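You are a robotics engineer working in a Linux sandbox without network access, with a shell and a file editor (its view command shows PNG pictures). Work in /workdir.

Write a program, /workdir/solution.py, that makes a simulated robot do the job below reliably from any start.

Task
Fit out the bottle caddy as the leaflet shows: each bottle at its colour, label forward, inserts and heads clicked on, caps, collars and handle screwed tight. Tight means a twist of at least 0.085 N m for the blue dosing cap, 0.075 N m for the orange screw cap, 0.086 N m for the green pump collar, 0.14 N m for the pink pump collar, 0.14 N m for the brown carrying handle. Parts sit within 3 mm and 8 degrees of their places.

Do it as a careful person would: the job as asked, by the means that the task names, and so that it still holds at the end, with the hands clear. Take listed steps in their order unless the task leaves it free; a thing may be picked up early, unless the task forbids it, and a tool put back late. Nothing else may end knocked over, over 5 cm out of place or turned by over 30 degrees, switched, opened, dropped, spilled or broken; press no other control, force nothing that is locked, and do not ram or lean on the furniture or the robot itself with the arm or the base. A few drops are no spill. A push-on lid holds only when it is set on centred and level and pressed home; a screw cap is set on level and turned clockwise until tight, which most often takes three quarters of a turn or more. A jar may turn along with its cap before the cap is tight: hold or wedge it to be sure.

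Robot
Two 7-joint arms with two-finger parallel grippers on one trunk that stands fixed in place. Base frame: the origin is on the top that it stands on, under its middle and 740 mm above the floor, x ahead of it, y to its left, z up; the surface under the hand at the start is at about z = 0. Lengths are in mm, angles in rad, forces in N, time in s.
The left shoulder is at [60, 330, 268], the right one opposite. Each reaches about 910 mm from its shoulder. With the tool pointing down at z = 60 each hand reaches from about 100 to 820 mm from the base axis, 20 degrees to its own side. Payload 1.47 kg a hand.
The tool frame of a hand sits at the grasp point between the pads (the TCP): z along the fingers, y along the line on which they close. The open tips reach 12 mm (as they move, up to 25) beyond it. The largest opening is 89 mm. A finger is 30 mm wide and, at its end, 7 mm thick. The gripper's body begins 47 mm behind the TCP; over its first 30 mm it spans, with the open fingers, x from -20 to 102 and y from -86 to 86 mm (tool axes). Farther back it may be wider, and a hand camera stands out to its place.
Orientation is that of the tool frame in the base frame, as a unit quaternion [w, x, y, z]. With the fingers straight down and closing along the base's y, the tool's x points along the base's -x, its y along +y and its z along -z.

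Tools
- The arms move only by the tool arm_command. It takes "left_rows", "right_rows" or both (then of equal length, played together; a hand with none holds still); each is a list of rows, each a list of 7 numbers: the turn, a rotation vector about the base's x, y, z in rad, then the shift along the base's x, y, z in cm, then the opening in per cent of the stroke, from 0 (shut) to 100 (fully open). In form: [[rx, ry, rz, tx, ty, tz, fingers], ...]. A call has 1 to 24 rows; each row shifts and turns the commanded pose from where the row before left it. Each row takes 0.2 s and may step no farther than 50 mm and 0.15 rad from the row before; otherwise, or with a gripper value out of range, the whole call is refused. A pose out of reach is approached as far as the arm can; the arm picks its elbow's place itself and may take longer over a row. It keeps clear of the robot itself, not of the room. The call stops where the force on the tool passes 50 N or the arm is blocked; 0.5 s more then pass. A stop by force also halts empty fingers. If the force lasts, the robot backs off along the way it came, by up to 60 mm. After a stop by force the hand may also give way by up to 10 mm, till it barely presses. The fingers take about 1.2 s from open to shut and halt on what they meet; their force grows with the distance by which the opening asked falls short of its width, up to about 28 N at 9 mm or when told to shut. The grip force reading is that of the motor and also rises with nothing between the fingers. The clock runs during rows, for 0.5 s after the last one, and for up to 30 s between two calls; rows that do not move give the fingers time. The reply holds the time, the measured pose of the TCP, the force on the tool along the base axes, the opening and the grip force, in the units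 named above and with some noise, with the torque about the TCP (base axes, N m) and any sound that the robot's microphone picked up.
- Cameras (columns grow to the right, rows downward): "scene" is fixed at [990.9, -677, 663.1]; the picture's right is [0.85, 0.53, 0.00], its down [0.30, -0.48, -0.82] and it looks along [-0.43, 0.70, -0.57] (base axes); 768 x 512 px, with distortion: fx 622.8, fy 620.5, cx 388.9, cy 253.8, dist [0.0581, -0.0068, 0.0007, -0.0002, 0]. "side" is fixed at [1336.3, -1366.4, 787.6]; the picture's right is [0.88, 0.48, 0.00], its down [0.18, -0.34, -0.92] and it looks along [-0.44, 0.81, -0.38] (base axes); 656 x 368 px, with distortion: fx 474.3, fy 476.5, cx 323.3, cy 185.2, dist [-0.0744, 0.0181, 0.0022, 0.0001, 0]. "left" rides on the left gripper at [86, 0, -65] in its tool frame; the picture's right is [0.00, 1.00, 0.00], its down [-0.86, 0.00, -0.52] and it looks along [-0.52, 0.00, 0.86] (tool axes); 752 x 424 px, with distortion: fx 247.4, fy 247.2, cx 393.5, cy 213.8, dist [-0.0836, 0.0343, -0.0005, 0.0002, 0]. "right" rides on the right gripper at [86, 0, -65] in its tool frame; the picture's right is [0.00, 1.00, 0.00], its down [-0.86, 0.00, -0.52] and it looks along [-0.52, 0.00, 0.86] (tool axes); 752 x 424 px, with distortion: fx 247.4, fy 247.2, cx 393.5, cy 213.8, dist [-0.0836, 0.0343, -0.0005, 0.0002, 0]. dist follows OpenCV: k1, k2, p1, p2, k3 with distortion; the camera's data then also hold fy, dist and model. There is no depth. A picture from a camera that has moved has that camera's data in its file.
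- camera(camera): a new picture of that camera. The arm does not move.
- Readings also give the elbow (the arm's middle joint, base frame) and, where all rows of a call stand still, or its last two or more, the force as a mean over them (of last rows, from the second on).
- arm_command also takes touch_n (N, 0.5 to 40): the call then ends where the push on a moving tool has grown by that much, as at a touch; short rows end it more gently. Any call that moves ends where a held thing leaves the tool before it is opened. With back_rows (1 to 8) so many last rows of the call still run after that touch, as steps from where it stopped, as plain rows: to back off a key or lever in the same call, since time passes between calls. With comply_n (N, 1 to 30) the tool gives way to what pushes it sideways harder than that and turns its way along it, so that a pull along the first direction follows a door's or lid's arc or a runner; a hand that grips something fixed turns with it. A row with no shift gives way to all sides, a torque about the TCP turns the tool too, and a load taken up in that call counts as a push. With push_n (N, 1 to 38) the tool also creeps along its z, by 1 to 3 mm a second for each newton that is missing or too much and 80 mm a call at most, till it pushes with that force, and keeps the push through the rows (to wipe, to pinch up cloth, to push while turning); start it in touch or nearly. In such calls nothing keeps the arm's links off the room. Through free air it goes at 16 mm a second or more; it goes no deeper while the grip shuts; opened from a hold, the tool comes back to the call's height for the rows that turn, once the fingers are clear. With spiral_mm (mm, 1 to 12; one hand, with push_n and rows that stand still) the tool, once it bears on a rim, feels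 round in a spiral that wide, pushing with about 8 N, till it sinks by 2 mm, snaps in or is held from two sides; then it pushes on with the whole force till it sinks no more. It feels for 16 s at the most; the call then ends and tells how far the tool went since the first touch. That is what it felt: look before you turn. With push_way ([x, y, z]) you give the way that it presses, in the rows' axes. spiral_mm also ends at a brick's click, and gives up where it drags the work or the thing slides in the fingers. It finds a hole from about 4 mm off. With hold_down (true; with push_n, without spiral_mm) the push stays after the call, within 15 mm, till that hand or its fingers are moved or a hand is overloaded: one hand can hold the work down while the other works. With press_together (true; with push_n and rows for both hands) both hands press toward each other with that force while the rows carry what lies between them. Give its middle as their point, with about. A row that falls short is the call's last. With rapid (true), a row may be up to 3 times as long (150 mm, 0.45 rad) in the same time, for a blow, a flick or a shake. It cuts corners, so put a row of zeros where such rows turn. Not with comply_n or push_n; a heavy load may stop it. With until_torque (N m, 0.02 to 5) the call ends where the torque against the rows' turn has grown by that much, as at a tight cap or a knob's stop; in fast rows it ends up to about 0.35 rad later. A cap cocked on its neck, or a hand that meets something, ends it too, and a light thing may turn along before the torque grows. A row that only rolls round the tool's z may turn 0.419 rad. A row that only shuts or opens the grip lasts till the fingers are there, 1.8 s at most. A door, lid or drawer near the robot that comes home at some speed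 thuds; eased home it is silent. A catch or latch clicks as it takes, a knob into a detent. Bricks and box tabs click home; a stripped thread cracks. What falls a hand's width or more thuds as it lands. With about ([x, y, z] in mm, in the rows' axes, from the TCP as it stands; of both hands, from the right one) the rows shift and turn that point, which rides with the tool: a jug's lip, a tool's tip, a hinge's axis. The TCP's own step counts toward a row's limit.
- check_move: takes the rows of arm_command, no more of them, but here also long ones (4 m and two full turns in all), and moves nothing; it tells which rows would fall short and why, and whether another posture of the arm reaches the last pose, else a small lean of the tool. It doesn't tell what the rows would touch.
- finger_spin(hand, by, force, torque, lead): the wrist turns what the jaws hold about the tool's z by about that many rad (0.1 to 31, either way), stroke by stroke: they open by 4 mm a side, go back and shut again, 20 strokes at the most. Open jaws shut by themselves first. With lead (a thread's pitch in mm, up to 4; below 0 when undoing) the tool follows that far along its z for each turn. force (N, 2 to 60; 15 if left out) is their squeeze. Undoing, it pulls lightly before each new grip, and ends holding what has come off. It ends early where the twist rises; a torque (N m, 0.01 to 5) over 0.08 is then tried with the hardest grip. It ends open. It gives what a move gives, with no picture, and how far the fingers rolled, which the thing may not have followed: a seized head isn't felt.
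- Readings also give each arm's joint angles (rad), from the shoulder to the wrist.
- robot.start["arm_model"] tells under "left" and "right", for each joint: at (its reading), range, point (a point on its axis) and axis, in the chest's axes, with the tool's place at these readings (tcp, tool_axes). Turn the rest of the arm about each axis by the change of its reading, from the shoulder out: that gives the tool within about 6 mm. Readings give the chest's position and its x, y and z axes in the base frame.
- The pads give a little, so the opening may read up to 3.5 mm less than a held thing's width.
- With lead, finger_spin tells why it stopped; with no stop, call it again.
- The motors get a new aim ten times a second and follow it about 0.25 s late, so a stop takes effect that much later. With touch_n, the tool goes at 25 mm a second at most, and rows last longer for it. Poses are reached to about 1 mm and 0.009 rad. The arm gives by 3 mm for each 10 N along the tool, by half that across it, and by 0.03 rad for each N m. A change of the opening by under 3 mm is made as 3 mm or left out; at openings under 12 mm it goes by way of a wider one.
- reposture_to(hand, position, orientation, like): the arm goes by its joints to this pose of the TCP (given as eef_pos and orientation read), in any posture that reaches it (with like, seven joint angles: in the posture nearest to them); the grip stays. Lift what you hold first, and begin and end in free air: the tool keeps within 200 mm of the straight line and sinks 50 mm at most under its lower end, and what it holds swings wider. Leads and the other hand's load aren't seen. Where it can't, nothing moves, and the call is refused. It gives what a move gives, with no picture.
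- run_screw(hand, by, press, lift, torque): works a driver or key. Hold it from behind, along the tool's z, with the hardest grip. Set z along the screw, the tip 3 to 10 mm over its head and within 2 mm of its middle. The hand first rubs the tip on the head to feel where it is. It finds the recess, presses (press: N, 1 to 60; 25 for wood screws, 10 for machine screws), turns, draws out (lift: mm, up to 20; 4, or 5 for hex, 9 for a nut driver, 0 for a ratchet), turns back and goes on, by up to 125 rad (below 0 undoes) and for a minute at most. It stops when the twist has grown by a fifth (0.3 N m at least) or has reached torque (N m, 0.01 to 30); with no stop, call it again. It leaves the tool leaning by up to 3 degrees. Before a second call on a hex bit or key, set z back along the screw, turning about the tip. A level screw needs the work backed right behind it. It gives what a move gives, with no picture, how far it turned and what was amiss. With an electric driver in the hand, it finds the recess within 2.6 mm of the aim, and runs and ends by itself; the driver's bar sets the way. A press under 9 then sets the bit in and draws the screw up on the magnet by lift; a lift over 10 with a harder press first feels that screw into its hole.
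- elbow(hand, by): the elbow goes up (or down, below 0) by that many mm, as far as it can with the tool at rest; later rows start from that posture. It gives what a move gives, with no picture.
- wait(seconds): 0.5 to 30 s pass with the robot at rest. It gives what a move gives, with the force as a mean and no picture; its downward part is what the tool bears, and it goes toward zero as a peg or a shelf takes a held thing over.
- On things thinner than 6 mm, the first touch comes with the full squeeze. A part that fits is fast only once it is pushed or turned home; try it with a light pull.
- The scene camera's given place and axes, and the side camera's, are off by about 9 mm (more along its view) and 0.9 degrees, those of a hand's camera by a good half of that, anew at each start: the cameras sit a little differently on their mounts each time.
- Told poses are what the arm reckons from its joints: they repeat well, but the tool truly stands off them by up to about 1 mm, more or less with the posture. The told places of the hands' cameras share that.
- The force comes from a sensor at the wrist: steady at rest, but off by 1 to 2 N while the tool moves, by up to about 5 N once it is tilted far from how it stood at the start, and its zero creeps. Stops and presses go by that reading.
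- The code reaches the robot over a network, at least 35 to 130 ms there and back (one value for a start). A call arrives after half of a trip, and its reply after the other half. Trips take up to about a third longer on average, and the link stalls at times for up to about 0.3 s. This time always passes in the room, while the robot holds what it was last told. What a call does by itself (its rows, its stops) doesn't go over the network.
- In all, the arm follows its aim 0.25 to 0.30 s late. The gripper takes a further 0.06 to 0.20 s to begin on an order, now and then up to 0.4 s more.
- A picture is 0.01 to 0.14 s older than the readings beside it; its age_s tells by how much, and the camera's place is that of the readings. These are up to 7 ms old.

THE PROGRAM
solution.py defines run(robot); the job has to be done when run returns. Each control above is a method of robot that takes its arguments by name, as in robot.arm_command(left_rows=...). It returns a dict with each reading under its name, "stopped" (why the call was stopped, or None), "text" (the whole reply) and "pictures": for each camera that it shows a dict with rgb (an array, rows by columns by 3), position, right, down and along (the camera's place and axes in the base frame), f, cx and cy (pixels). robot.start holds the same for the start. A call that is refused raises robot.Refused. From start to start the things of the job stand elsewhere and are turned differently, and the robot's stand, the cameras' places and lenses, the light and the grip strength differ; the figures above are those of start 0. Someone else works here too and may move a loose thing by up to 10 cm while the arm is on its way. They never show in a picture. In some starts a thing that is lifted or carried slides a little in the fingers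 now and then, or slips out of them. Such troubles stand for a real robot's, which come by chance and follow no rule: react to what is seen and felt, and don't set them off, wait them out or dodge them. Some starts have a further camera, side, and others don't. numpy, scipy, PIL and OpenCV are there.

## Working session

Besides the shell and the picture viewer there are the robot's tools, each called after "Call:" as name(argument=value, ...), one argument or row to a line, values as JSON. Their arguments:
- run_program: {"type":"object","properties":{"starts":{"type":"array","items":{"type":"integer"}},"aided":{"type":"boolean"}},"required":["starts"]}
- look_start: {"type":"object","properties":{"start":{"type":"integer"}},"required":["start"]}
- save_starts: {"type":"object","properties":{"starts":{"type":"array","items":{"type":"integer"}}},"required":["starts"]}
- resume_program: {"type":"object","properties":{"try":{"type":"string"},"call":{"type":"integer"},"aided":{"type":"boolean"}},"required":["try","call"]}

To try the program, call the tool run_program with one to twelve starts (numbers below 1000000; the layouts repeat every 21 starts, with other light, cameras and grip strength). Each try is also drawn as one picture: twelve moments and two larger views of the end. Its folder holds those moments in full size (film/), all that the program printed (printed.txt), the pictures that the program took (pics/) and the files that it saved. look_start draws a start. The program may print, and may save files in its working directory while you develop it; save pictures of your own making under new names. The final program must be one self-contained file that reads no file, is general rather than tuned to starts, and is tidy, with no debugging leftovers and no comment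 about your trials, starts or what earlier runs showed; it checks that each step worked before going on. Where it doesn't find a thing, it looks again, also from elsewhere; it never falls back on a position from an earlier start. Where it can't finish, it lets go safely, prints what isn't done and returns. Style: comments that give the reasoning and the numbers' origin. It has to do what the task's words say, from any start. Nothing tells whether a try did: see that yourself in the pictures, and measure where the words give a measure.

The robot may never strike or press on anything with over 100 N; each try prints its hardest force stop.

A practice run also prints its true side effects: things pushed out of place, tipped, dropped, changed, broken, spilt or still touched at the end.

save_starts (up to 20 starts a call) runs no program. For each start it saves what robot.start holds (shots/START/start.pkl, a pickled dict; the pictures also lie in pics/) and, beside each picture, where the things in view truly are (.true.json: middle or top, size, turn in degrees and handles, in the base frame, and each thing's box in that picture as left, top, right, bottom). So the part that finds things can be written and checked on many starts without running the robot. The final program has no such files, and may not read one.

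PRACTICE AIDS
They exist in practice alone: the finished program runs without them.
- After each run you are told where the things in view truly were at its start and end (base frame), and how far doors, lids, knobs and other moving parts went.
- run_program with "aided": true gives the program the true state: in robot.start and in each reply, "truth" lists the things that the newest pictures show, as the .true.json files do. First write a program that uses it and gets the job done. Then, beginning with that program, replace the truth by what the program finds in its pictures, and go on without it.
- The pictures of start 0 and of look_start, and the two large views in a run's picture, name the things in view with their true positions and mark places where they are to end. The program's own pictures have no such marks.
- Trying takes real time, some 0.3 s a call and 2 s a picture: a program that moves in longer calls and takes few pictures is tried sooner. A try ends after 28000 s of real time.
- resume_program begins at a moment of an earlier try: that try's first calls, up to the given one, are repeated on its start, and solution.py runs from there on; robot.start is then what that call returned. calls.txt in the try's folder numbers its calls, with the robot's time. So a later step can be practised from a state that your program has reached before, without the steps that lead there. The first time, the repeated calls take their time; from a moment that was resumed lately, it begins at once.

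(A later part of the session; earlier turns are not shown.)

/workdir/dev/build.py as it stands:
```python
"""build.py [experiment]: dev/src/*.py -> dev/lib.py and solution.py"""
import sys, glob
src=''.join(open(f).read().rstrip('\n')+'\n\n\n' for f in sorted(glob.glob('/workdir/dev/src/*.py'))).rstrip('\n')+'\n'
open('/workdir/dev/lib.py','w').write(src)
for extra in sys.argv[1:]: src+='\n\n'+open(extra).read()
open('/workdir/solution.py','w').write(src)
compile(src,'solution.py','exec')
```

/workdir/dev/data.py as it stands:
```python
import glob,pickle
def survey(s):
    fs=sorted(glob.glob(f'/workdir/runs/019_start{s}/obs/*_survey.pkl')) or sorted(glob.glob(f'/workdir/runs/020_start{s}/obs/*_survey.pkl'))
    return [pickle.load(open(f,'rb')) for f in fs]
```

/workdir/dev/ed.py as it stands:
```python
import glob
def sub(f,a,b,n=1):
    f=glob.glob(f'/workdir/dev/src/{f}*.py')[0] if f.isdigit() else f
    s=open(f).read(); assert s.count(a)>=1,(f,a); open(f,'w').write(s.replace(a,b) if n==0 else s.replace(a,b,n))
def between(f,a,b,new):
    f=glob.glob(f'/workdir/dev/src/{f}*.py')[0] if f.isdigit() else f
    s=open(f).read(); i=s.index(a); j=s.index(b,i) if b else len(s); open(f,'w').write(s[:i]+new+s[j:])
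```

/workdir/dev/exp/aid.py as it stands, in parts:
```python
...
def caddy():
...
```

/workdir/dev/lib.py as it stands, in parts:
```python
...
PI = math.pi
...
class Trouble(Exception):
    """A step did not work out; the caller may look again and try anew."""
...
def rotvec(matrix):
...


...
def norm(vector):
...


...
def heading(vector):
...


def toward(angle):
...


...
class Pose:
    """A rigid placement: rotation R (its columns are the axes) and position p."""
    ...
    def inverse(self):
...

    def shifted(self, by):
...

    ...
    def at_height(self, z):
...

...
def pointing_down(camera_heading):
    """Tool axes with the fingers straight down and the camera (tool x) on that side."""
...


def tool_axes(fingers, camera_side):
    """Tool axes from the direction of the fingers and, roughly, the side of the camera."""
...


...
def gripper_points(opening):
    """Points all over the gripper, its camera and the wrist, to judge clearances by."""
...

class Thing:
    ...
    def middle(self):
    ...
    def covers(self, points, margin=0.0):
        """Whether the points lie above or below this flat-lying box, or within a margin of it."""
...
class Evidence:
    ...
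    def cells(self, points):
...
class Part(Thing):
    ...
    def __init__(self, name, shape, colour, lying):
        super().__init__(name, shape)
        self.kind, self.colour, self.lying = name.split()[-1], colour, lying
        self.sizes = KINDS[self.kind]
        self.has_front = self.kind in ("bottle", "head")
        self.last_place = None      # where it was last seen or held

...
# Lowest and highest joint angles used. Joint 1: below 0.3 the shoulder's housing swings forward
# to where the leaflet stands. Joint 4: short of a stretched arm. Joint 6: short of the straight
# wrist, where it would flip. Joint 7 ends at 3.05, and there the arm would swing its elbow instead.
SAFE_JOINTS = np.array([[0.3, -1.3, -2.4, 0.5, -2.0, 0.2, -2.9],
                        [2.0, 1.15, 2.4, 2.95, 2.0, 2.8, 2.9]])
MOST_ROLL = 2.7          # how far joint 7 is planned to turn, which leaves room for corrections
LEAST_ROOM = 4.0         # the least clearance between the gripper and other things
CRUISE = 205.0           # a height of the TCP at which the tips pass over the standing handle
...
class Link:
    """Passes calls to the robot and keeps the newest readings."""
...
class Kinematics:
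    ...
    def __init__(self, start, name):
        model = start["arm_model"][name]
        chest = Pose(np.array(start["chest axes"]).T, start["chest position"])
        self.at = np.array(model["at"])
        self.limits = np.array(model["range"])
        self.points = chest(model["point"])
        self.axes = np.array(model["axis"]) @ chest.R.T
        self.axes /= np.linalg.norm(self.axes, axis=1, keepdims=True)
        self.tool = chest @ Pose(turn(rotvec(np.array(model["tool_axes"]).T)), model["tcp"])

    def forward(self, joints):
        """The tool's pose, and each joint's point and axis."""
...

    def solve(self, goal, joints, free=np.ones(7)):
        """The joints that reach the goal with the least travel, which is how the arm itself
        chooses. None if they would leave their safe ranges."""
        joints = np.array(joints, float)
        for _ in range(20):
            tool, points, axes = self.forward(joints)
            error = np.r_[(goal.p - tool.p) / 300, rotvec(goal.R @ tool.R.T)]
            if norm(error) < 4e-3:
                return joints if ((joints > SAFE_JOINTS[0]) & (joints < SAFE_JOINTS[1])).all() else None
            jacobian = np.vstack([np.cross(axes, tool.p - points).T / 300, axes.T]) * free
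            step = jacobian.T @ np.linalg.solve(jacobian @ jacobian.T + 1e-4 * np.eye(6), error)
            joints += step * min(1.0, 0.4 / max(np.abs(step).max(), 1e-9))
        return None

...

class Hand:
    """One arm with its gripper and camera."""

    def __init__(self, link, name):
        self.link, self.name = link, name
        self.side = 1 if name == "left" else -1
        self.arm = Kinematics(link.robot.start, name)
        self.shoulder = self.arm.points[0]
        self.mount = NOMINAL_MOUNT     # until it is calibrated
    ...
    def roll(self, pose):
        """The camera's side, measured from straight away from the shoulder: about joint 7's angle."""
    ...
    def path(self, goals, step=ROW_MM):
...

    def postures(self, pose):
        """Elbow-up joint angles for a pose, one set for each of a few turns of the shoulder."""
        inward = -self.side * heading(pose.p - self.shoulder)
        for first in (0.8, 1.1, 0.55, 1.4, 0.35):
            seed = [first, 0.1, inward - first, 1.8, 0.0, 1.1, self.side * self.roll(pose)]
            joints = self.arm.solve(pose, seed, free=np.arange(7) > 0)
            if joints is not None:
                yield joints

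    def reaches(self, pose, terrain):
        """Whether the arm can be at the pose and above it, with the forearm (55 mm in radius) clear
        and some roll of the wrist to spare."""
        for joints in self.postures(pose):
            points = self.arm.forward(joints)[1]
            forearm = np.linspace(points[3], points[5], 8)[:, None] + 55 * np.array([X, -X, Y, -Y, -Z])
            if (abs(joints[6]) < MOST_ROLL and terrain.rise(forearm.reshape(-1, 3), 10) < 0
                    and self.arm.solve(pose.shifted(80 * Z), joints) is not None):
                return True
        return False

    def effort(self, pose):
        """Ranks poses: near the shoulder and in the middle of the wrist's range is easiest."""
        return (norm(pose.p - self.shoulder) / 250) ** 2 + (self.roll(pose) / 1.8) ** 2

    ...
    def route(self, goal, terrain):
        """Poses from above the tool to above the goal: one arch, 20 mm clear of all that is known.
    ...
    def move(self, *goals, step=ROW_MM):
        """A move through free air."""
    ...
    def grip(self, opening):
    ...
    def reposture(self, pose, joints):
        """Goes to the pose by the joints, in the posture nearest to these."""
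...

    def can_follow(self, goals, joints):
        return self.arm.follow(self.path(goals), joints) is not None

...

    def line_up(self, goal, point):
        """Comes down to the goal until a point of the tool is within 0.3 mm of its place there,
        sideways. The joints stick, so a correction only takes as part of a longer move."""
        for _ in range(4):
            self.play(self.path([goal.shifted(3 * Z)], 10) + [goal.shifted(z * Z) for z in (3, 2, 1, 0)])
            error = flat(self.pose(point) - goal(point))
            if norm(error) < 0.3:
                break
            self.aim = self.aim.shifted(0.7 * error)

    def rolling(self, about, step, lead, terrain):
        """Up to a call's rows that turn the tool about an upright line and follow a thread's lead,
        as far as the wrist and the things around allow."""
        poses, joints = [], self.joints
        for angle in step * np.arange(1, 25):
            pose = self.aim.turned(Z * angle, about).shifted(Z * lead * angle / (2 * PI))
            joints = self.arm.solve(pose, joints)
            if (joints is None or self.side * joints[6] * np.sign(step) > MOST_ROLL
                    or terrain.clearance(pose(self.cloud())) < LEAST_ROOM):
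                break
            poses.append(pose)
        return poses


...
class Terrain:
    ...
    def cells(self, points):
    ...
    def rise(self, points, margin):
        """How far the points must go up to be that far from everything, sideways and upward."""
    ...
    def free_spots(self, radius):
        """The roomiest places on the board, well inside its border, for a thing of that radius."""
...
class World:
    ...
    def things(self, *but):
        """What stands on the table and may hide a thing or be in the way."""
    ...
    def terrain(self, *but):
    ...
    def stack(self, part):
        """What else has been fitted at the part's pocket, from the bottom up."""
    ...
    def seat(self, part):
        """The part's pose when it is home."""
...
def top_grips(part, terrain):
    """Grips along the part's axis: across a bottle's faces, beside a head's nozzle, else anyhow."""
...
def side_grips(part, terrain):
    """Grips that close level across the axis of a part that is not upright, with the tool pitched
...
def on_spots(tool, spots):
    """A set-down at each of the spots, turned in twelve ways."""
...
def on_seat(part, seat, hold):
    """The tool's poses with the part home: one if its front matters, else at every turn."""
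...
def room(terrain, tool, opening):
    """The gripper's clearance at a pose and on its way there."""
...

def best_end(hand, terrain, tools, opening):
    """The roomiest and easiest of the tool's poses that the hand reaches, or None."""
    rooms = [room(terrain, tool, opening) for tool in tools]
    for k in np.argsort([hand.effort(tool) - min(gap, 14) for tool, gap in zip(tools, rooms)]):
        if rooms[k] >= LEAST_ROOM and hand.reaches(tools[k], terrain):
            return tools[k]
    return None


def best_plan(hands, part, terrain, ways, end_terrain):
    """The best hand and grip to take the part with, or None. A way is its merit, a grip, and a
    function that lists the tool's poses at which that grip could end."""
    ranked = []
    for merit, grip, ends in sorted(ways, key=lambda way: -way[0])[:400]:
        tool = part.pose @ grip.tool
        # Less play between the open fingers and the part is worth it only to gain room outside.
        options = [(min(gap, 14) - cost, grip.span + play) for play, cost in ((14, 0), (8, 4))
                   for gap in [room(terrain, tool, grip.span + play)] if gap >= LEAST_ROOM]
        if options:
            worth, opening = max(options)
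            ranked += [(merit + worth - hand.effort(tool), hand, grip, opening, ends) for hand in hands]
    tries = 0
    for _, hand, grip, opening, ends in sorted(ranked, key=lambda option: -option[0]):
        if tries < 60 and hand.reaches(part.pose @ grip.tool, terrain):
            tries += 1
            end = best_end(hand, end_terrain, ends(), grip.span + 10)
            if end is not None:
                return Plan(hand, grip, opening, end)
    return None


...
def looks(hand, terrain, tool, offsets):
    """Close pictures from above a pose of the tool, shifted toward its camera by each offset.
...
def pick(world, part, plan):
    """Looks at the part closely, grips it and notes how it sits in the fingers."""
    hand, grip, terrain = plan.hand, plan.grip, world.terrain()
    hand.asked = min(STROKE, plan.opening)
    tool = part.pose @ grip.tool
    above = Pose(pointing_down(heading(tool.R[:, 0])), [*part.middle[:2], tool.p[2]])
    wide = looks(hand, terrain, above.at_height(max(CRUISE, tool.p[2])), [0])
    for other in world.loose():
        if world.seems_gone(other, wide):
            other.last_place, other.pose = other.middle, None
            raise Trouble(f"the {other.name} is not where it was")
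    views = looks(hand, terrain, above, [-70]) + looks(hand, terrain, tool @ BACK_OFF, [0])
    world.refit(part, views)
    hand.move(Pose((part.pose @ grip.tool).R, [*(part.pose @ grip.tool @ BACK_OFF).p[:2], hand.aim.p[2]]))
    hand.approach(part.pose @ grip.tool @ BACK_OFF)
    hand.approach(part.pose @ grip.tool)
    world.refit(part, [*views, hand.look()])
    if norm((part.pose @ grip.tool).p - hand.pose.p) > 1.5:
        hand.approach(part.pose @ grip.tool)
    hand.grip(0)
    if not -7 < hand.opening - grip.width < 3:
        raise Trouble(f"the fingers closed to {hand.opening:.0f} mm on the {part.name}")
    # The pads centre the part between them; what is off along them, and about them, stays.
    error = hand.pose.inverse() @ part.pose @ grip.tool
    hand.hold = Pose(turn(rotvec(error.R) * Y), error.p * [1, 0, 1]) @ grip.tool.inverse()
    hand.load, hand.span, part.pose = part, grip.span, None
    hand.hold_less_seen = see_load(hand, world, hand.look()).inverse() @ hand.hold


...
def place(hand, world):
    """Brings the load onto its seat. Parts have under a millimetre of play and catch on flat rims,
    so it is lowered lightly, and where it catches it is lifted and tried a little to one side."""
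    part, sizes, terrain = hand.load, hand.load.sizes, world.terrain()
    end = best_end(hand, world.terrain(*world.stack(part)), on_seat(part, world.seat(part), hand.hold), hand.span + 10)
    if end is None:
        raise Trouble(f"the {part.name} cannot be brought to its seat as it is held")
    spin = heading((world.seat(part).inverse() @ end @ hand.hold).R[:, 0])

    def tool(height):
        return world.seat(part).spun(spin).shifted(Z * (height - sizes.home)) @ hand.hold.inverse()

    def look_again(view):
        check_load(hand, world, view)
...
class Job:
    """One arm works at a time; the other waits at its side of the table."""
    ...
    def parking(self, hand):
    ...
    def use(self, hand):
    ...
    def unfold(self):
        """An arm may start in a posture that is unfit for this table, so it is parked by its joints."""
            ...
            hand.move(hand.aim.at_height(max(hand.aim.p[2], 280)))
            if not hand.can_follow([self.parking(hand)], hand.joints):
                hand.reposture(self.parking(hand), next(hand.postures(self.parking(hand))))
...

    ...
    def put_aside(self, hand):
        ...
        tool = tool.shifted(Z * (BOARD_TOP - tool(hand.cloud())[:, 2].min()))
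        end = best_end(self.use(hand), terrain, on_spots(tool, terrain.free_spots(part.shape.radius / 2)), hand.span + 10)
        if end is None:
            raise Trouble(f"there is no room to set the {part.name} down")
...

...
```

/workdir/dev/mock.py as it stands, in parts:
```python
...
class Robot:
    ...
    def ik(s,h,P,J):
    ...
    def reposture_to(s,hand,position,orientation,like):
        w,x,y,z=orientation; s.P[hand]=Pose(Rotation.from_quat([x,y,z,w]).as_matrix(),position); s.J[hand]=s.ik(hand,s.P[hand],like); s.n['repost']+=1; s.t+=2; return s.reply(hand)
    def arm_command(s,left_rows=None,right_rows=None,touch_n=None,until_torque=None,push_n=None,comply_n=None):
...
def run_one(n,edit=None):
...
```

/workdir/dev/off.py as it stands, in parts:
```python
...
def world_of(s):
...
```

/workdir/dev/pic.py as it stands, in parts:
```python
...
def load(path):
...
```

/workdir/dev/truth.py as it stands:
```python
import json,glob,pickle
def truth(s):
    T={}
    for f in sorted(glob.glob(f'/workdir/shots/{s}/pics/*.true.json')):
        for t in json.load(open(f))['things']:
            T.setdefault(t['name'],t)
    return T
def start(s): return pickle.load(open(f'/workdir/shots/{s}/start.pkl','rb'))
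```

```bash
cd /workdir/dev; cat > /tmp/d2.py <<'E'
import sys; sys.path.insert(0,'/workdir/dev')
import mock; from mock import *
ot=lib.Hand.travel
def tr(h,goal,terrain,*on):
    j0=h.joints; a0=h.aim
    try: return ot(h,goal,terrain,*on)
    except Exception as e:
        print('  from',a0.p.round(),a0.axis,'roll %.1f'%h.roll(a0),j0,'\n  to',goal.p.round(),goal.axis,'roll %.1f'%h.roll(goal),list(h.postures(goal))[:1],'\n  now',h.aim.p.round(),h.aim.axis,h.joints)
        J=h.joints
        for P in h.path([*h.route(goal,terrain),*on]):
            J2=h.arm.solve(P,J)
            if J2 is None:
                try: print('  breaks at',P.p.round(),mock.rb.ik(h.name,P,J))
                except: print('  unreachable',P.p.round(),J)
                break
            J=J2
        raise SystemExit
lib.Hand.travel=tr
for n in (10,13,19,20,8,7,2):
    try: run_one(n)
    except SystemExit: pass
import pickle; print(pickle.load(open('/workdir/shots/0/start.pkl','rb'))['arm_model']['left']['range'])
E
python /tmp/d2.py
```

```text
  from [380. 520. 280.] [ 0. -0. -1.] roll -0.0 [ 0.46 -0.56 -0.81  2.23 -0.41  1.34  0.34] 
  to [ 251. -343.  205.] [-0. -0. -1.] roll 1.2 [] 
  now [ 255. -316.  270.] [ 0. -0. -1.] [ 1.22  0.92  0.19  0.55 -0.15  1.68  1.25]
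  unreachable [ 253. -325.  270.] [ 1.22  0.92  0.19  0.55 -0.15  1.68  1.25]
  from [ 520. -361.   85.] [-0. -0. -1.] roll -1.0 [ 1.17  0.64 -1.31  2.2   0.81  0.93  0.39] 
  to [ 564. -434.   55.] [-0.3   0.49 -0.82] roll -0.8 [] 
  now [ 559. -426.  151.] [-0.27  0.44 -0.86] [ 0.35  0.79 -1.    1.49  0.83  1.76  0.27]
  breaks at [ 562. -430.  127.] [ 0.29  0.84 -0.96  1.46  0.86  1.77  0.25]
  from [380. 520. 280.] [-0.  0. -1.] roll -0.0 [ 0.46 -0.56 -0.81  2.23 -0.41  1.34  0.34] 
  to [ 410. -309.  205.] [-0. -0. -1.] roll 1.0 [] 
  now [ 407. -226.  286.] [-0. -0. -1.] [ 0.8   0.79  0.49  0.78 -0.34  1.63  1.06]
  unreachable [ 408. -246.  286.] [ 0.8   0.79  0.49  0.78 -0.34  1.63  1.06]
  from [380. 520. 280.] [ 0. -0. -1.] roll -0.0 [ 0.46 -0.56 -0.81  2.23 -0.41  1.34  0.34] 
  to [ 410. -290.  205.] [-0. -0. -1.] roll 1.4 [] 
  now [ 408. -236.  278.] [ 0.  0. -1.] [ 0.8   0.88  0.61  0.67 -0.46  1.67  1.41]
  unreachable [ 408. -250.  278.] [ 0.8   0.88  0.61  0.67 -0.46  1.67  1.41]
  from [604. 429.  65.] [-0.  0. -1.] roll -1.5 [ 0.4   0.59 -0.65  1.87  0.47  0.84 -1.83] 
  to [606. 422.  57.] [ 0.18 -0.73 -0.66] roll -1.5 [array([ 0.35,  1.14, -1.18,  1.69,  1.64,  1.87, -2.53])] 
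  now [606. 423. 162.] [ 0.16 -0.65 -0.74] [ 0.35  0.73 -1.05  1.7   1.24  1.64 -2.35]
  breaks at [606. 423. 136.] [ 0.29  0.77 -1.    1.71  1.3   1.65 -2.4 ]
  from [547. 285.  72.] [ 0.  0. -1.] roll 0.1 [ 0.75  0.37 -0.67  2.15  0.35  0.73 -0.1 ] 
  to [564. 286.  63.] [ 0.45  0.02 -0.89] roll 0.1 [array([ 1.4 ,  0.76, -1.2 ,  2.33,  1.59,  0.46, -0.94])] 
  now [562. 286. 160.] [ 0.4   0.02 -0.92] [ 0.8  -0.01 -0.71  2.42 -0.19  0.32  0.31]
  breaks at [563. 286. 136.] [ 0.8   0.07 -0.7   2.46 -0.12  0.2   0.27]
  from [480. 236.  40.] [ 0.03 -0.75 -0.66] roll -1.3 [ 0.54  0.48 -0.71  2.29  1.33  1.23 -2.66] 
  to [ 373. -212.  129.] [ 0.32  0.46 -0.82] roll -1.1 [array([ 1.1 ,  1.02,  0.31,  0.84, -0.71,  1.72, -0.82])] 
  now [ 379. -189.  294.] [ 0.31  0.41 -0.86] [ 1.1   0.88  0.35  0.61 -0.73  1.98 -0.98]
  breaks at [ 378. -193.  294.] [ 1.16  0.99  0.32  0.42 -0.76  2.05 -1.04]
[[-3.05433, 3.05433], [-2.02458, 2.05949], [-3.05433, 3.05433], [-0.05236, 3.15905], [-3.05433, 3.05433], [-1.65806, 3.10669], [-3.05433, 3.05433]]
```

```bash
cd /workdir; grep -l "upper arm" runs/*/printed.txt; grep -h -B3 -m1 "upper arm" runs/01[5-8]*/printed.txt | cut -c1-330 | head -12; python - <<'E'
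import pickle,numpy as np
np.set_printoptions(precision=2,suppress=True,linewidth=200)
m=pickle.load(open('/workdir/shots/0/start.pkl','rb'))['arm_model']['left']
print(np.array(m['at'])); print(np.array(m['point'])[:4]); print(np.array(m['axis'])[:4])
print([ (round(pickle.load(open(f'/workdir/shots/{s}/start.pkl','rb'))['left_joint angles'][0],1),round(pickle.load(open(f'/workdir/shots/{s}/start.pkl','rb'))['right_joint angles'][0],1)) for s in range(21)])
E
```

```text
runs/013_start11/printed.txt
runs/018_start11/printed.txt
['fingers rolled: 19.897', 'strokes: 7'] [ 0.04  0.39  0.93  1.8  -0.35  1.13 -3.06]
  TRUE handle [419.0, -70.0, 126.0] 35.0 0
  TRUE caddy [419.0, -70.0, 33.0] 88.0 0
['the left upper arm leant on something, up to 19 N']
[ 0.97 -0.57 -0.7   2.27 -0.36  1.33 -2.7 ]
[[ 60.  330.    0. ]
 [ 60.  330.    0. ]
 [-28.7 459.5 247.5]
 [ 18.4 450.6 269. ]]
[[ 0.    0.   -1.  ]
 [ 0.82  0.57  0.  ]
 [ 0.3  -0.44 -0.84]
 [ 0.32  0.88 -0.35]]
[(1.0, 0.8), (0.7, 1.4), (1.1, 1.5), (1.0, 0.8), (0.5, 0.5), (0.7, 1.4), (0.9, 1.1), (1.1, 1.4), (0.6, 1.0), (0.7, 1.0), (1.1, 1.4), (0.7, 1.1), (1.1, 1.1), (1.1, 0.8), (1.0, 1.9), (0.7, 1.4), (0.7, 1.0), (1.1, 0.8), (-0.9, 0.8), (1.1, 1.0), (0.9, 0.8)]
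```

```bash
cd /workdir/dev; python - <<'E'
from ed import *
between('30',"    def solve(self, goal, joints","class Hand:",'''    def solve(self, goal, joints, spare=0.0, free=np.ones(7)):
        """The joints that reach the goal with the least travel, which is how the arm itself
        chooses. None unless they stay within their safe ranges with that much to spare."""
        joints = np.array(joints, float)
        for _ in range(20):
            tool, points, axes = self.forward(joints)
            error = np.r_[(goal.p - tool.p) / 300, rotvec(goal.R @ tool.R.T)]
            if norm(error) < 4e-3:
                return joints if min((joints - SAFE_JOINTS[0]).min(), (SAFE_JOINTS[1] - joints).min()) > spare else None
            jacobian = np.vstack([np.cross(axes, tool.p - points).T / 300, axes.T]) * free
            step = jacobian.T @ np.linalg.solve(jacobian @ jacobian.T + 1e-4 * np.eye(6), error)
            joints += step * min(1.0, 0.4 / max(np.abs(step).max(), 1e-9))
        return None

    def trace(self, poses, joints, spare=0.0):
        """The joints along a path, as far as it can be followed safely and without a joint whirling."""
        track = [joints]
        for pose in poses:
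            joints = self.solve(pose, track[-1], spare)
            if joints is None or np.abs(joints - track[-1]).max() > 0.45:
                break
            track.append(joints)
        return track[1:]


''')
sub('30',"        self.limits = np.array(model[\"range\"])\n","")
sub('30',"""Joint 6: short of the straight
# wrist, where it would flip. Joint 7 ends at 3.05, and there the arm would swing its elbow instead.
SAFE_JOINTS = np.array([[0.3, -1.3, -2.4, 0.5, -2.0, 0.2, -2.9],
                        [2.0, 1.15, 2.4, 2.95, 2.0, 2.8, 2.9]])
""","""Joint 6: short of the straight
# wrist, where it would flip. Joint 7 ends at 3.05, and there the arm would swing its elbow instead.
SAFE_JOINTS = np.array([[0.3, -1.3, -2.4, 0.4, -2.2, 0.0, -2.9],
                        [2.1, 1.2, 2.4, 3.0, 2.2, 2.8, 2.9]])
SPARE = 0.15             # what plans keep off those bounds, which leaves room for corrections
""")
between('30',"MOST_ROLL = ","LEAST_ROOM","")
sub('30',"""            if (joints is None or self.side * joints[6] * np.sign(step) > MOST_ROLL
""","""            if (joints is None or self.side * joints[6] * np.sign(step) > SAFE_JOINTS[1, 6] - SPARE
""")
between('30',"    def postures(self, pose):","    def effort(",'''    def postures(self, pose):
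        """Elbow-up joint angles for a pose, one set for each of a few turns of the shoulder."""
        inward = -self.side * heading(pose.p - self.shoulder)
        for first in (0.9, 1.2, 0.65, 1.5, 0.5):
            seed = [first, 0.1, inward - first, 1.8, 0.0, 1.1, self.side * self.roll(pose)]
            joints = self.arm.solve(pose, seed, SPARE, free=np.arange(7) > 0)
            if joints is not None:
                yield joints

    def reaches(self, pose, terrain, rise=0.0):
        """Whether the arm can be at the pose, with the forearm (55 mm in radius) clear, and go up
        from there by that much."""
        upward = [pose.shifted(Z * z) for z in np.linspace(0, rise, 2 + int(rise / 40))[1:]]
        for joints in self.postures(pose):
            points = self.arm.forward(joints)[1]
            forearm = np.linspace(points[3], points[5], 8)[:, None] + 55 * np.array([X, -X, Y, -Y, -Z])
            if terrain.rise(forearm.reshape(-1, 3), 10) < 0 and len(self.arm.trace(upward, joints, SPARE)) == len(upward):
                return True
        return False

''')
between('30',"    def can_follow(","    def line_up(",'''    def can_follow(self, *goals):
        poses = self.path(goals)
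        return len(self.arm.trace(poses, self.joints)) == len(poses)

    def travel(self, goal, terrain, *onward):
        """Up, over and down to the goal, or to as near above it as is clear."""
        route = self.route(goal, terrain)
        if route[0].p[2] > self.aim.p[2] + 1:
            self.move(route[0], step=20)
        for _ in range(4):
            if self.can_follow(*route[1:], *onward):
                return self.move(*route[1:])
            self.reset_elbow(route, onward)
            route = self.route(goal, terrain)
        raise Trouble(f"the {self.name} arm has no safe posture for a move")

    def reset_elbow(self, route, onward):
        """Left to itself the elbow drifts, and on this route a joint would leave its safe range.
        So the route is traced backward from good postures at its end, and the arm changes to one
        of them on the way. It does so 40 mm higher, since the tool may sink meanwhile."""
        high = self.path([pose.shifted(40 * Z) for pose in route])
        whole = self.path([*high, route[-1], *onward])
        ahead = self.arm.trace(high, self.joints, 0.03)
        back = max((self.arm.trace(whole[::-1], joints, 0.7 * SPARE)[::-1] for joints in self.postures(whole[-1])),
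                   key=len, default=[])
        change = max(len(whole) - len(back), np.argmax([pose.p[2] > route[0].p[2] + 39 for pose in high]))
        if change < len(ahead):
            joints = back[change - len(whole)]
        else:       # they do not meet: go on as far as is easy, and take any good posture there
            change = max(0, len(ahead) - 2)
            joints = next(self.postures(high[change]), None)
        if joints is not None:
            self.move(*high[:change + 1])
            self.reposture(self.aim, joints)

''')
sub('60',"hand.can_follow([self.parking(hand)], hand.joints)","hand.can_follow(self.parking(hand))")
between('45',"def best_end(","def best_plan(",'''def best_end(hand, terrain, tools, opening, rise):
    """The roomiest and easiest of the tool's poses that the hand reaches from that much higher, or None."""
    rooms = [room(terrain, tool, opening) for tool in tools]
    for k in np.argsort([hand.effort(tool) - min(gap, 14) for tool, gap in zip(tools, rooms)]):
        if rooms[k] >= LEAST_ROOM and hand.reaches(tools[k], terrain, rise):
            return tools[k]
    return None


def overlook(part, tool):
    """The upright pose from which the hand first looks at a part that it is going to grip."""
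    return Pose(pointing_down(heading(tool.R[:, 0])), [*part.middle[:2], max(CRUISE, tool.p[2])])


''')
sub('45',"""        if tries < 60 and hand.reaches(part.pose @ grip.tool, terrain):
            tries += 1
            end = best_end(hand, end_terrain, ends(), grip.span + 10)
""","""        tool = part.pose @ grip.tool
        if tries < 60 and hand.reaches(overlook(part, tool), terrain) and hand.reaches(tool, terrain, 130):
            tries += 1
            end = best_end(hand, end_terrain, ends(), grip.span + 10, part.lift)
""")
sub('26',"        self.last_place = None ","        self.lift = {\"pump\": 150, \"bottle\": 130, \"handle\": 110}.get(self.kind, 70)     # from its seat to clear air\n        self.last_place = None ")
sub('50',"""    above = Pose(pointing_down(heading(tool.R[:, 0])), [*part.middle[:2], tool.p[2]])
    wide = looks(hand, terrain, above.at_height(max(CRUISE, tool.p[2])), [0])
""","""    wide = looks(hand, terrain, overlook(part, tool), [0])
""")
sub('50',"looks(hand, terrain, above, [-70])","looks(hand, terrain, overlook(part, tool).at_height(tool.p[2]), [-70])")
sub('50',"""on_seat(part, world.seat(part), hand.hold), hand.span + 10)""","""on_seat(part, world.seat(part), hand.hold),
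                   hand.span + 10, part.lift - 30)""")
sub('60',"""        end = best_end(self.use(hand), terrain, on_spots(tool, terrain.free_spots(part.shape.radius / 2)), hand.span + 10)
""","""        ends = on_spots(tool, terrain.free_spots(part.shape.radius / 2))
        end = best_end(self.use(hand), terrain, ends, hand.span + 10, part.lift)
""")
sub('/workdir/dev/mock.py',"s.J[hand]=s.ik(hand,s.P[hand],like)","s.J[hand]=s.ik(hand,s.P[hand],np.array(like)-[.1,0,-.1,0,0,0,0])")
E
cat > mockall.sh <<'E'
cd /workdir/dev; python build.py
timeout 570 python mock.py 0 1 2 3 4 5 6 7 8 9 > /tmp/m1.txt 2>&1 &
timeout 570 python mock.py 10 11 12 13 14 15 16 17 19 20 > /tmp/m2.txt 2>&1; wait
cat /tmp/m1.txt /tmp/m2.txt | sed 's/ w[0-9]* room/ r/g; s/ tool/ /g; s/brown handle/H/g; s/pink pump/P/g; s/blue bottle/B/g; s/blue insert/I/g; s/np.float64//g' | cut -c1-330
E
bash mockall.sh
```

```text
0 t1612 cpu42 32 244 1204 j1 0.31 j7 2.83  B t90 r 35>55 r20; I t29 r 0>23 r20; P t84 l 49>35 r15; H t82 l 49>33 r14
1 t1478 cpu35 17 234 1144 j1 0.37 j7 2.75  P t84 l 0>0 r20; P t84 r 27>57 r20; H t90 l 0>0 r20; H t90 l 35>55 r20
2 t1581 cpu53 27 235 1174 j1 0.31 j7 2.79 {('pink head', 'P'): (1.7)} P t83 l 55>28 r16; H t85 l 35>50 r15
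H: the H did not come to rest where it can be gripped
H: the H did not come to rest where it can be gripped
FAIL Trouble('the H could not be fitted')
3 t1679 cpu98 27 317 1400 j1 0.33 j7 2.88  B t90 l 0>0 r14; B t90 r 35>55 r20; I t39 r 15>42 r20; P t83 l 27>56 r10; H t90 l 0>0 r20; H t90 l 0>0 r20; H t90 l 0>0 r20; H t90 l 0>0 r20; H t90 l 0>0 r20; H t90 l 0>0 r20; H t90 l 0>0 r20; H t90 l 0>0 r20
4 t1486 cpu26 23 226 1126 j1 0.31 j7 2.75  B t90 r 49>41 r20; P t85 l 49>36 r11
5 t1524 cpu123 21 238 1165 j1 0.31 j7 2.86  P t83 l 55>28 r19; H t88 r 0>0 r6; green collar t27 l 15>36 r20; H t88 r 35>53 r20
pink head: no way was found to grip the pink head
pink head: no way was found to grip the pink head
FAIL Trouble('the pink head could not be fitted')
6 t966 cpu55 17 165 763 j1 0.32 j7 2.75  P t84 l 49>35 r18
7 t1529 cpu37 24 238 1171 j1 0.30 j7 2.73  I t25 r 0>19 r20; P t83 l 27>56 r20; green head t91 l 27>40 r20; H t84 r 49>35 r20
B: no way was found to grip the B
B: no way was found to grip the B
FAIL Trouble('the B could not be fitted')
8 t107 cpu4 7 20 79 j1 0.79 j7 2.38  
B: no way was found to grip the B
B: no way was found to grip the B
FAIL Trouble('the B could not be fitted')
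10 t269 cpu38 10 52 221 j1 0.40 j7 2.63  
P: no way was found to grip the P
P: no way was found to grip the P
FAIL Trouble('the P could not be fitted')
11 t689 cpu120 12 128 567 j1 0.41 j7 2.75  
12 t1526 cpu30 21 240 1182 j1 0.31 j7 2.74  I t66 l 0>36 r20; P t84 l 27>57 r20; pink head t26 l 0>26 r20; H t87 r 55>32 r14
H: the H did not come to rest where it can be gripped
H: the H did not come to rest where it can be gripped
FAIL Trouble('the H could not be fitted')
13 t1736 cpu78 24 331 1441 j1 0.35 j7 2.78  orange bottle t90 r 0>0 r20; orange bottle t90 r 35>55 r9; I t25 r 0>13 r20; P t91 l 0>0 r20; P t91 r 35>56 r10; H t91 l 0>0 r20; H t91 l 0>0 r20; H t91 l 0>0 r20; H t91 l 0>0 r20; H t91 l 0>0 r20; H t91 l 0>0 r20; H t91 l 0>0 r20; H t91 l 0>0 r20
green collar: no way was found to grip the green collar
green collar: no way was found to grip the green collar
FAIL Trouble('the green collar could not be fitted')
14 t922 cpu227 15 167 745 j1 0.31 j7 2.73  I t30 r 0>18 r20; P t83 l 27>56 r20
missing P
15 t1454 cpu35 21 228 1113 j1 0.32 j7 2.75 {('pink head', 'stand'): (2.9)} B t90 r 55>35 r20; I t35 r 0>11 r10; H t84 l 42>42 r16
```

```bash
cd /workdir/dev; cat > top.py <<'E'
from off import *
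def top(w,tools=(),s=0.5):
    T=w.terrain(); h=T.heights[0]; im=cv2.applyColorMap(np.clip(h*1.5,0,255).astype(np.uint8),cv2.COLORMAP_TURBO); im[h<0]=255
    g=np.stack(np.meshgrid(np.arange(550)*2-100.,np.arange(900)*2-900.,0,indexing='ij'),-1)[:,:,0]; im[(h<0)&w.board.covers(g)]=200
    for t in tools:
        c=T.cells(t); im[c[:,0],c[:,1]]=0
    return np.ascontiguousarray(im[100:450,150:750][::-1,::-1])
E
cat > /tmp/d3.py <<'E'
import sys; sys.path.insert(0,'/workdir/dev')
from top import *
class RB: pass
ims=[]
for s,n in ((6,'pink head'),(8,'blue bottle'),(10,'blue bottle'),(11,'pink pump'),(14,'green collar'),(3,'brown handle')):
    w,_,views=world_of(s); rb=RB(); rb.start=pickle.load(open(f'/workdir/shots/{s}/start.pkl','rb')); L=Link(rb); hands=[Hand(L,'right'),Hand(L,'left')]
    p=w.parts[n]; T=w.terrain(p); G=top_grips(p,T) if p.pose.tilt<.7 else side_grips(p,T)
    out=[]
    for g in G[::max(1,len(G)//60)]:
        t=p.pose@g.tool; out.append((room(T,t,g.span+8)>=4,[h.reaches(t,T,130) for h in hands],[h.reaches(overlook(p,t),T) for h in hands]))
    print(s,n,p.pose.p,'axis',p.pose.axis,len(G),len(out),sum(o[0] for o in out),np.sum([o[1] for o in out],0),np.sum([o[2] for o in out],0),'caddy',w.caddy.pose.p,heading(w.caddy.pose.R[:,0]))
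    if p.pose.tilt<.7 and p.kind=='bottle': print([[h.reaches(t,T,130) for h in hands] for g in G[::3] for t in on_seat(p,w.seat(p),g.tool.inverse())],[(o[0],o[1]) for o in out[::3]])
    im=top(w); c=T.cells(p.middle); cv2.circle(im,(int(749-c[1]),int(449-c[0])),30,(0,0,0),1); ims.append(im)
cv2.imwrite('/workdir/view/a.png',np.vstack([np.hstack(ims[i:i+2]) for i in (0,2,4)]))
E
python /tmp/d3.py
```

```text
6 pink head [483.61 230.87   6.93] axis [0.02 0.04 1.  ] 12 12 12 [ 0 12] [ 0 12] caddy [425.05 -70.61   8.  ] -0.001502226206748213
8 blue bottle [ 330.97 -313.09    7.48] axis [0.01 0.   1.  ] 12 12 12 [9 0] [12  0] caddy [381.43  44.45   8.  ] 3.0054581971896237
[[True, True], [True, True], [True, True], [True, True]] [(True, [True, False]), (True, [True, False]), (True, [False, False]), (True, [True, False])]
10 blue bottle [ 300.64 -345.08   21.21] axis [-1.    0.05 -0.01] 640 64 64 [ 0 25] [0 0] caddy [422.72 -71.11   8.  ] 0.014863185881377734
11 pink pump [464.22 367.03  14.56] axis [-0.28 -0.96  0.1 ] 131 66 17 [35 66] [ 0 66] caddy [425.78 -70.55   8.  ] 0.0023805237733436828
14 green collar [655.09 160.52   4.6 ] axis [ 0.41 -0.01  0.91] 12 12 12 [0 0] [0 8] caddy [425.19 -69.64   8.  ] 0.0010897498156582372
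3 brown handle [541.42 114.4   15.54] axis [ 0.86 -0.51 -0.  ] 42 42 42 [36 27] [42 42] caddy [419.7   20.39   8.  ] -0.004441904451663339
```

```bash
cd /workdir/dev; cat > /tmp/d4.py <<'E'
import sys; sys.path.insert(0,'/workdir/dev')
import mock; from mock import *
def fu(job,p):
    w=job.world; hands=job.hands; T=w.terrain(p); G=top_grips(p,T) if p.pose.tilt<.7 else side_grips(p,T); out=[]
    for g in G[::max(1,len(G)//60)]:
        t=p.pose@g.tool; out.append((room(T,t,g.span+8)>=4,[h.reaches(t,T,130) for h in hands],[h.reaches(overlook(p,t),T) for h in hands]))
    print(p.name,p.pose.p,'axis',p.pose.axis,len(G),len(out),sum(o[0] for o in out),np.sum([o[1] for o in out],0),np.sum([o[2] for o in out],0),T.free_spots(20))
    E=w.terrain(p,*w.stack(p))
    print([(room(E,t,G[0].span+10),[h.reaches(t,E,p.lift) for h in hands]) for g in G[::3] for t in on_seat(p,w.seat(p),g.tool.inverse())][:6])
    raise SystemExit
lib.Job.free_up=lambda j,p: fu(j,p) if p.name==N else of(j,p)
of=None
for n,N in ((8,'blue bottle'),(6,'pink head')):
    try: run_one(n)
    except SystemExit: pass
E
python /tmp/d4.py
```

```text
blue bottle [ 331.24 -313.      8.  ] axis [0. 0. 1.] 12 12 12 [0 0] [12  0] [array([489.26,  -9.68,   8.  ]), array([ 408.61, -289.49,    8.  ]), array([569.26,  -9.86,   8.  ]), array([489.53, 110.32,   8.  ]), array([ 528.61, -289.77,    8.  ]), array([569.81, 230.14,   8.  ])]
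[(np.float64(18.99900321069074), [True, True]), (20.0, [True, True]), (np.float64(18.99900321069074), [True, True]), (20.0, [True, True])]
pink head [483.81 231.19   8.  ] axis [-0.  0.  1.] 18 18 0 [ 0 18] [ 0 18] [array([ 569.66, -389.15,    8.  ]), array([ 489.66, -389.  ,    8.  ]), array([ 409.66, -388.86,    8.  ]), array([ 569.8 , -309.15,    8.  ])]
[(20.0, [True, True]), (20.0, [True, True]), (20.0, [True, True]), (20.0, [True, False]), (20.0, [True, True]), (20.0, [True, True])]
```

```bash
cd /workdir/dev; cat > /tmp/d4.py <<'E'
import sys; sys.path.insert(0,'/workdir/dev')
import mock; from mock import *
from top import top
ims=[]
def fu(job,p):
    w=job.world; hands=job.hands; T=w.terrain(p); G=top_grips(p,T); t=p.pose@G[0].tool; h=hands[0]
    ims.append(top(w,[t(gripper_points(50))]))
    for j in h.postures(t):
        pts=h.arm.forward(j)[1]; fa=np.linspace(pts[3],pts[5],8)[:,None]+55*np.array([X,-X,Y,-Y,-Z])
        print(j,T.rise(fa.reshape(-1,3),10),len(h.arm.trace([t.shifted(Z*z) for z in (33,66,100,130)],j,SPARE)),pts[3],pts[5])
    print([(o.name,o.middle.round()) for o in w.things() if norm(o.middle-p.middle)<140])
    raise SystemExit
lib.Job.free_up=fu
for n,N in ((8,'blue bottle'),(6,'pink head')):
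    try: run_one(n)
    except SystemExit: pass
cv2.imwrite('/workdir/view/a.png',np.hstack(ims))
E
python /tmp/d4.py
```

```text
[ 1.2  -1.07 -1.25  2.82 -1.11  1.2   0.08] -257.2371101899663 2 [  15.85 -580.31  422.76] [ 282.32 -371.14  330.24]
[('blue bottle', array([ 331., -313.,   58.])), ('pink bottle', array([ 376., -194.,   58.]))]
[('stand', array([400., 188.,  55.])), ('pink head', array([484., 231.,  17.])), ('green head', array([561., 228.,  17.]))]
```

```bash
cd /workdir/dev; python - <<'E'
from ed import *
sub('30',"[2.1, 1.2, 2.4, 3.0, 2.2, 2.8, 2.9]","[2.1, 1.2, 2.4, 3.1, 2.2, 2.8, 2.9]")
E
python build.py; cat > /tmp/d5.py <<'E'
import sys; sys.path.insert(0,'/workdir/dev')
from off import *
class RB: pass
rb=RB(); rb.start=pickle.load(open(f'/workdir/shots/0/start.pkl','rb')); h=Hand(Link(rb),'left')
for p in ((300,330),(420,330),(560,330),(420,100),(560,100),(420,-100),(560,-100)):
  p=np.array([*p,35.]); out=[]
  for cam in (-1,1):
    out.append(''.join(str(len(list(h.postures(Pose(tool_axes(-Z-toward(a),cam*toward(a)),p))))) for a in heading(p-h.shoulder)+np.arange(24)*PI/12))
  print(p[:2],'high',out[0],'low',out[1])
for z in (40,205,280):
  print(z,[''.join(str(len(list(h.postures(Pose(pointing_down(a),h.shoulder*[1,1,0]+r*toward(a)+z*Z))))) for r in range(200,760,25)) for a in (0.4,0,-0.5,-1)])
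E
python /tmp/d5.py
```

```text
[300. 330.] high 000001120000000000012221 low 433334320000000005555554
[420. 330.] high 000001024300000555554421 low 322223234300000555554433
[560. 330.] high 000000122300000344433200 low 000000122300000344433200
[420. 100.] high 000002345500000555553311 low 433334445500000555555544
[560. 100.] high 000012233430003455443000 low 000012233430003455443000
[ 420. -100.] high 000023445550005555542000 low 000023445550005555542000
[ 560. -100.] high 000000033441013554000000 low 000000033441013554000000
40 ['00124444443222100000000', '00044444444433322210000', '00155555555555444332000', '00055555555555555553000']
205 ['00122444555432210000000', '12334445555443332210000', '34455555555555544433000', '55555555555555555553000']
280 ['01223345555532110000000', '23344455555543332200000', '44555555555555544330000', '55555555555555555530000']
```

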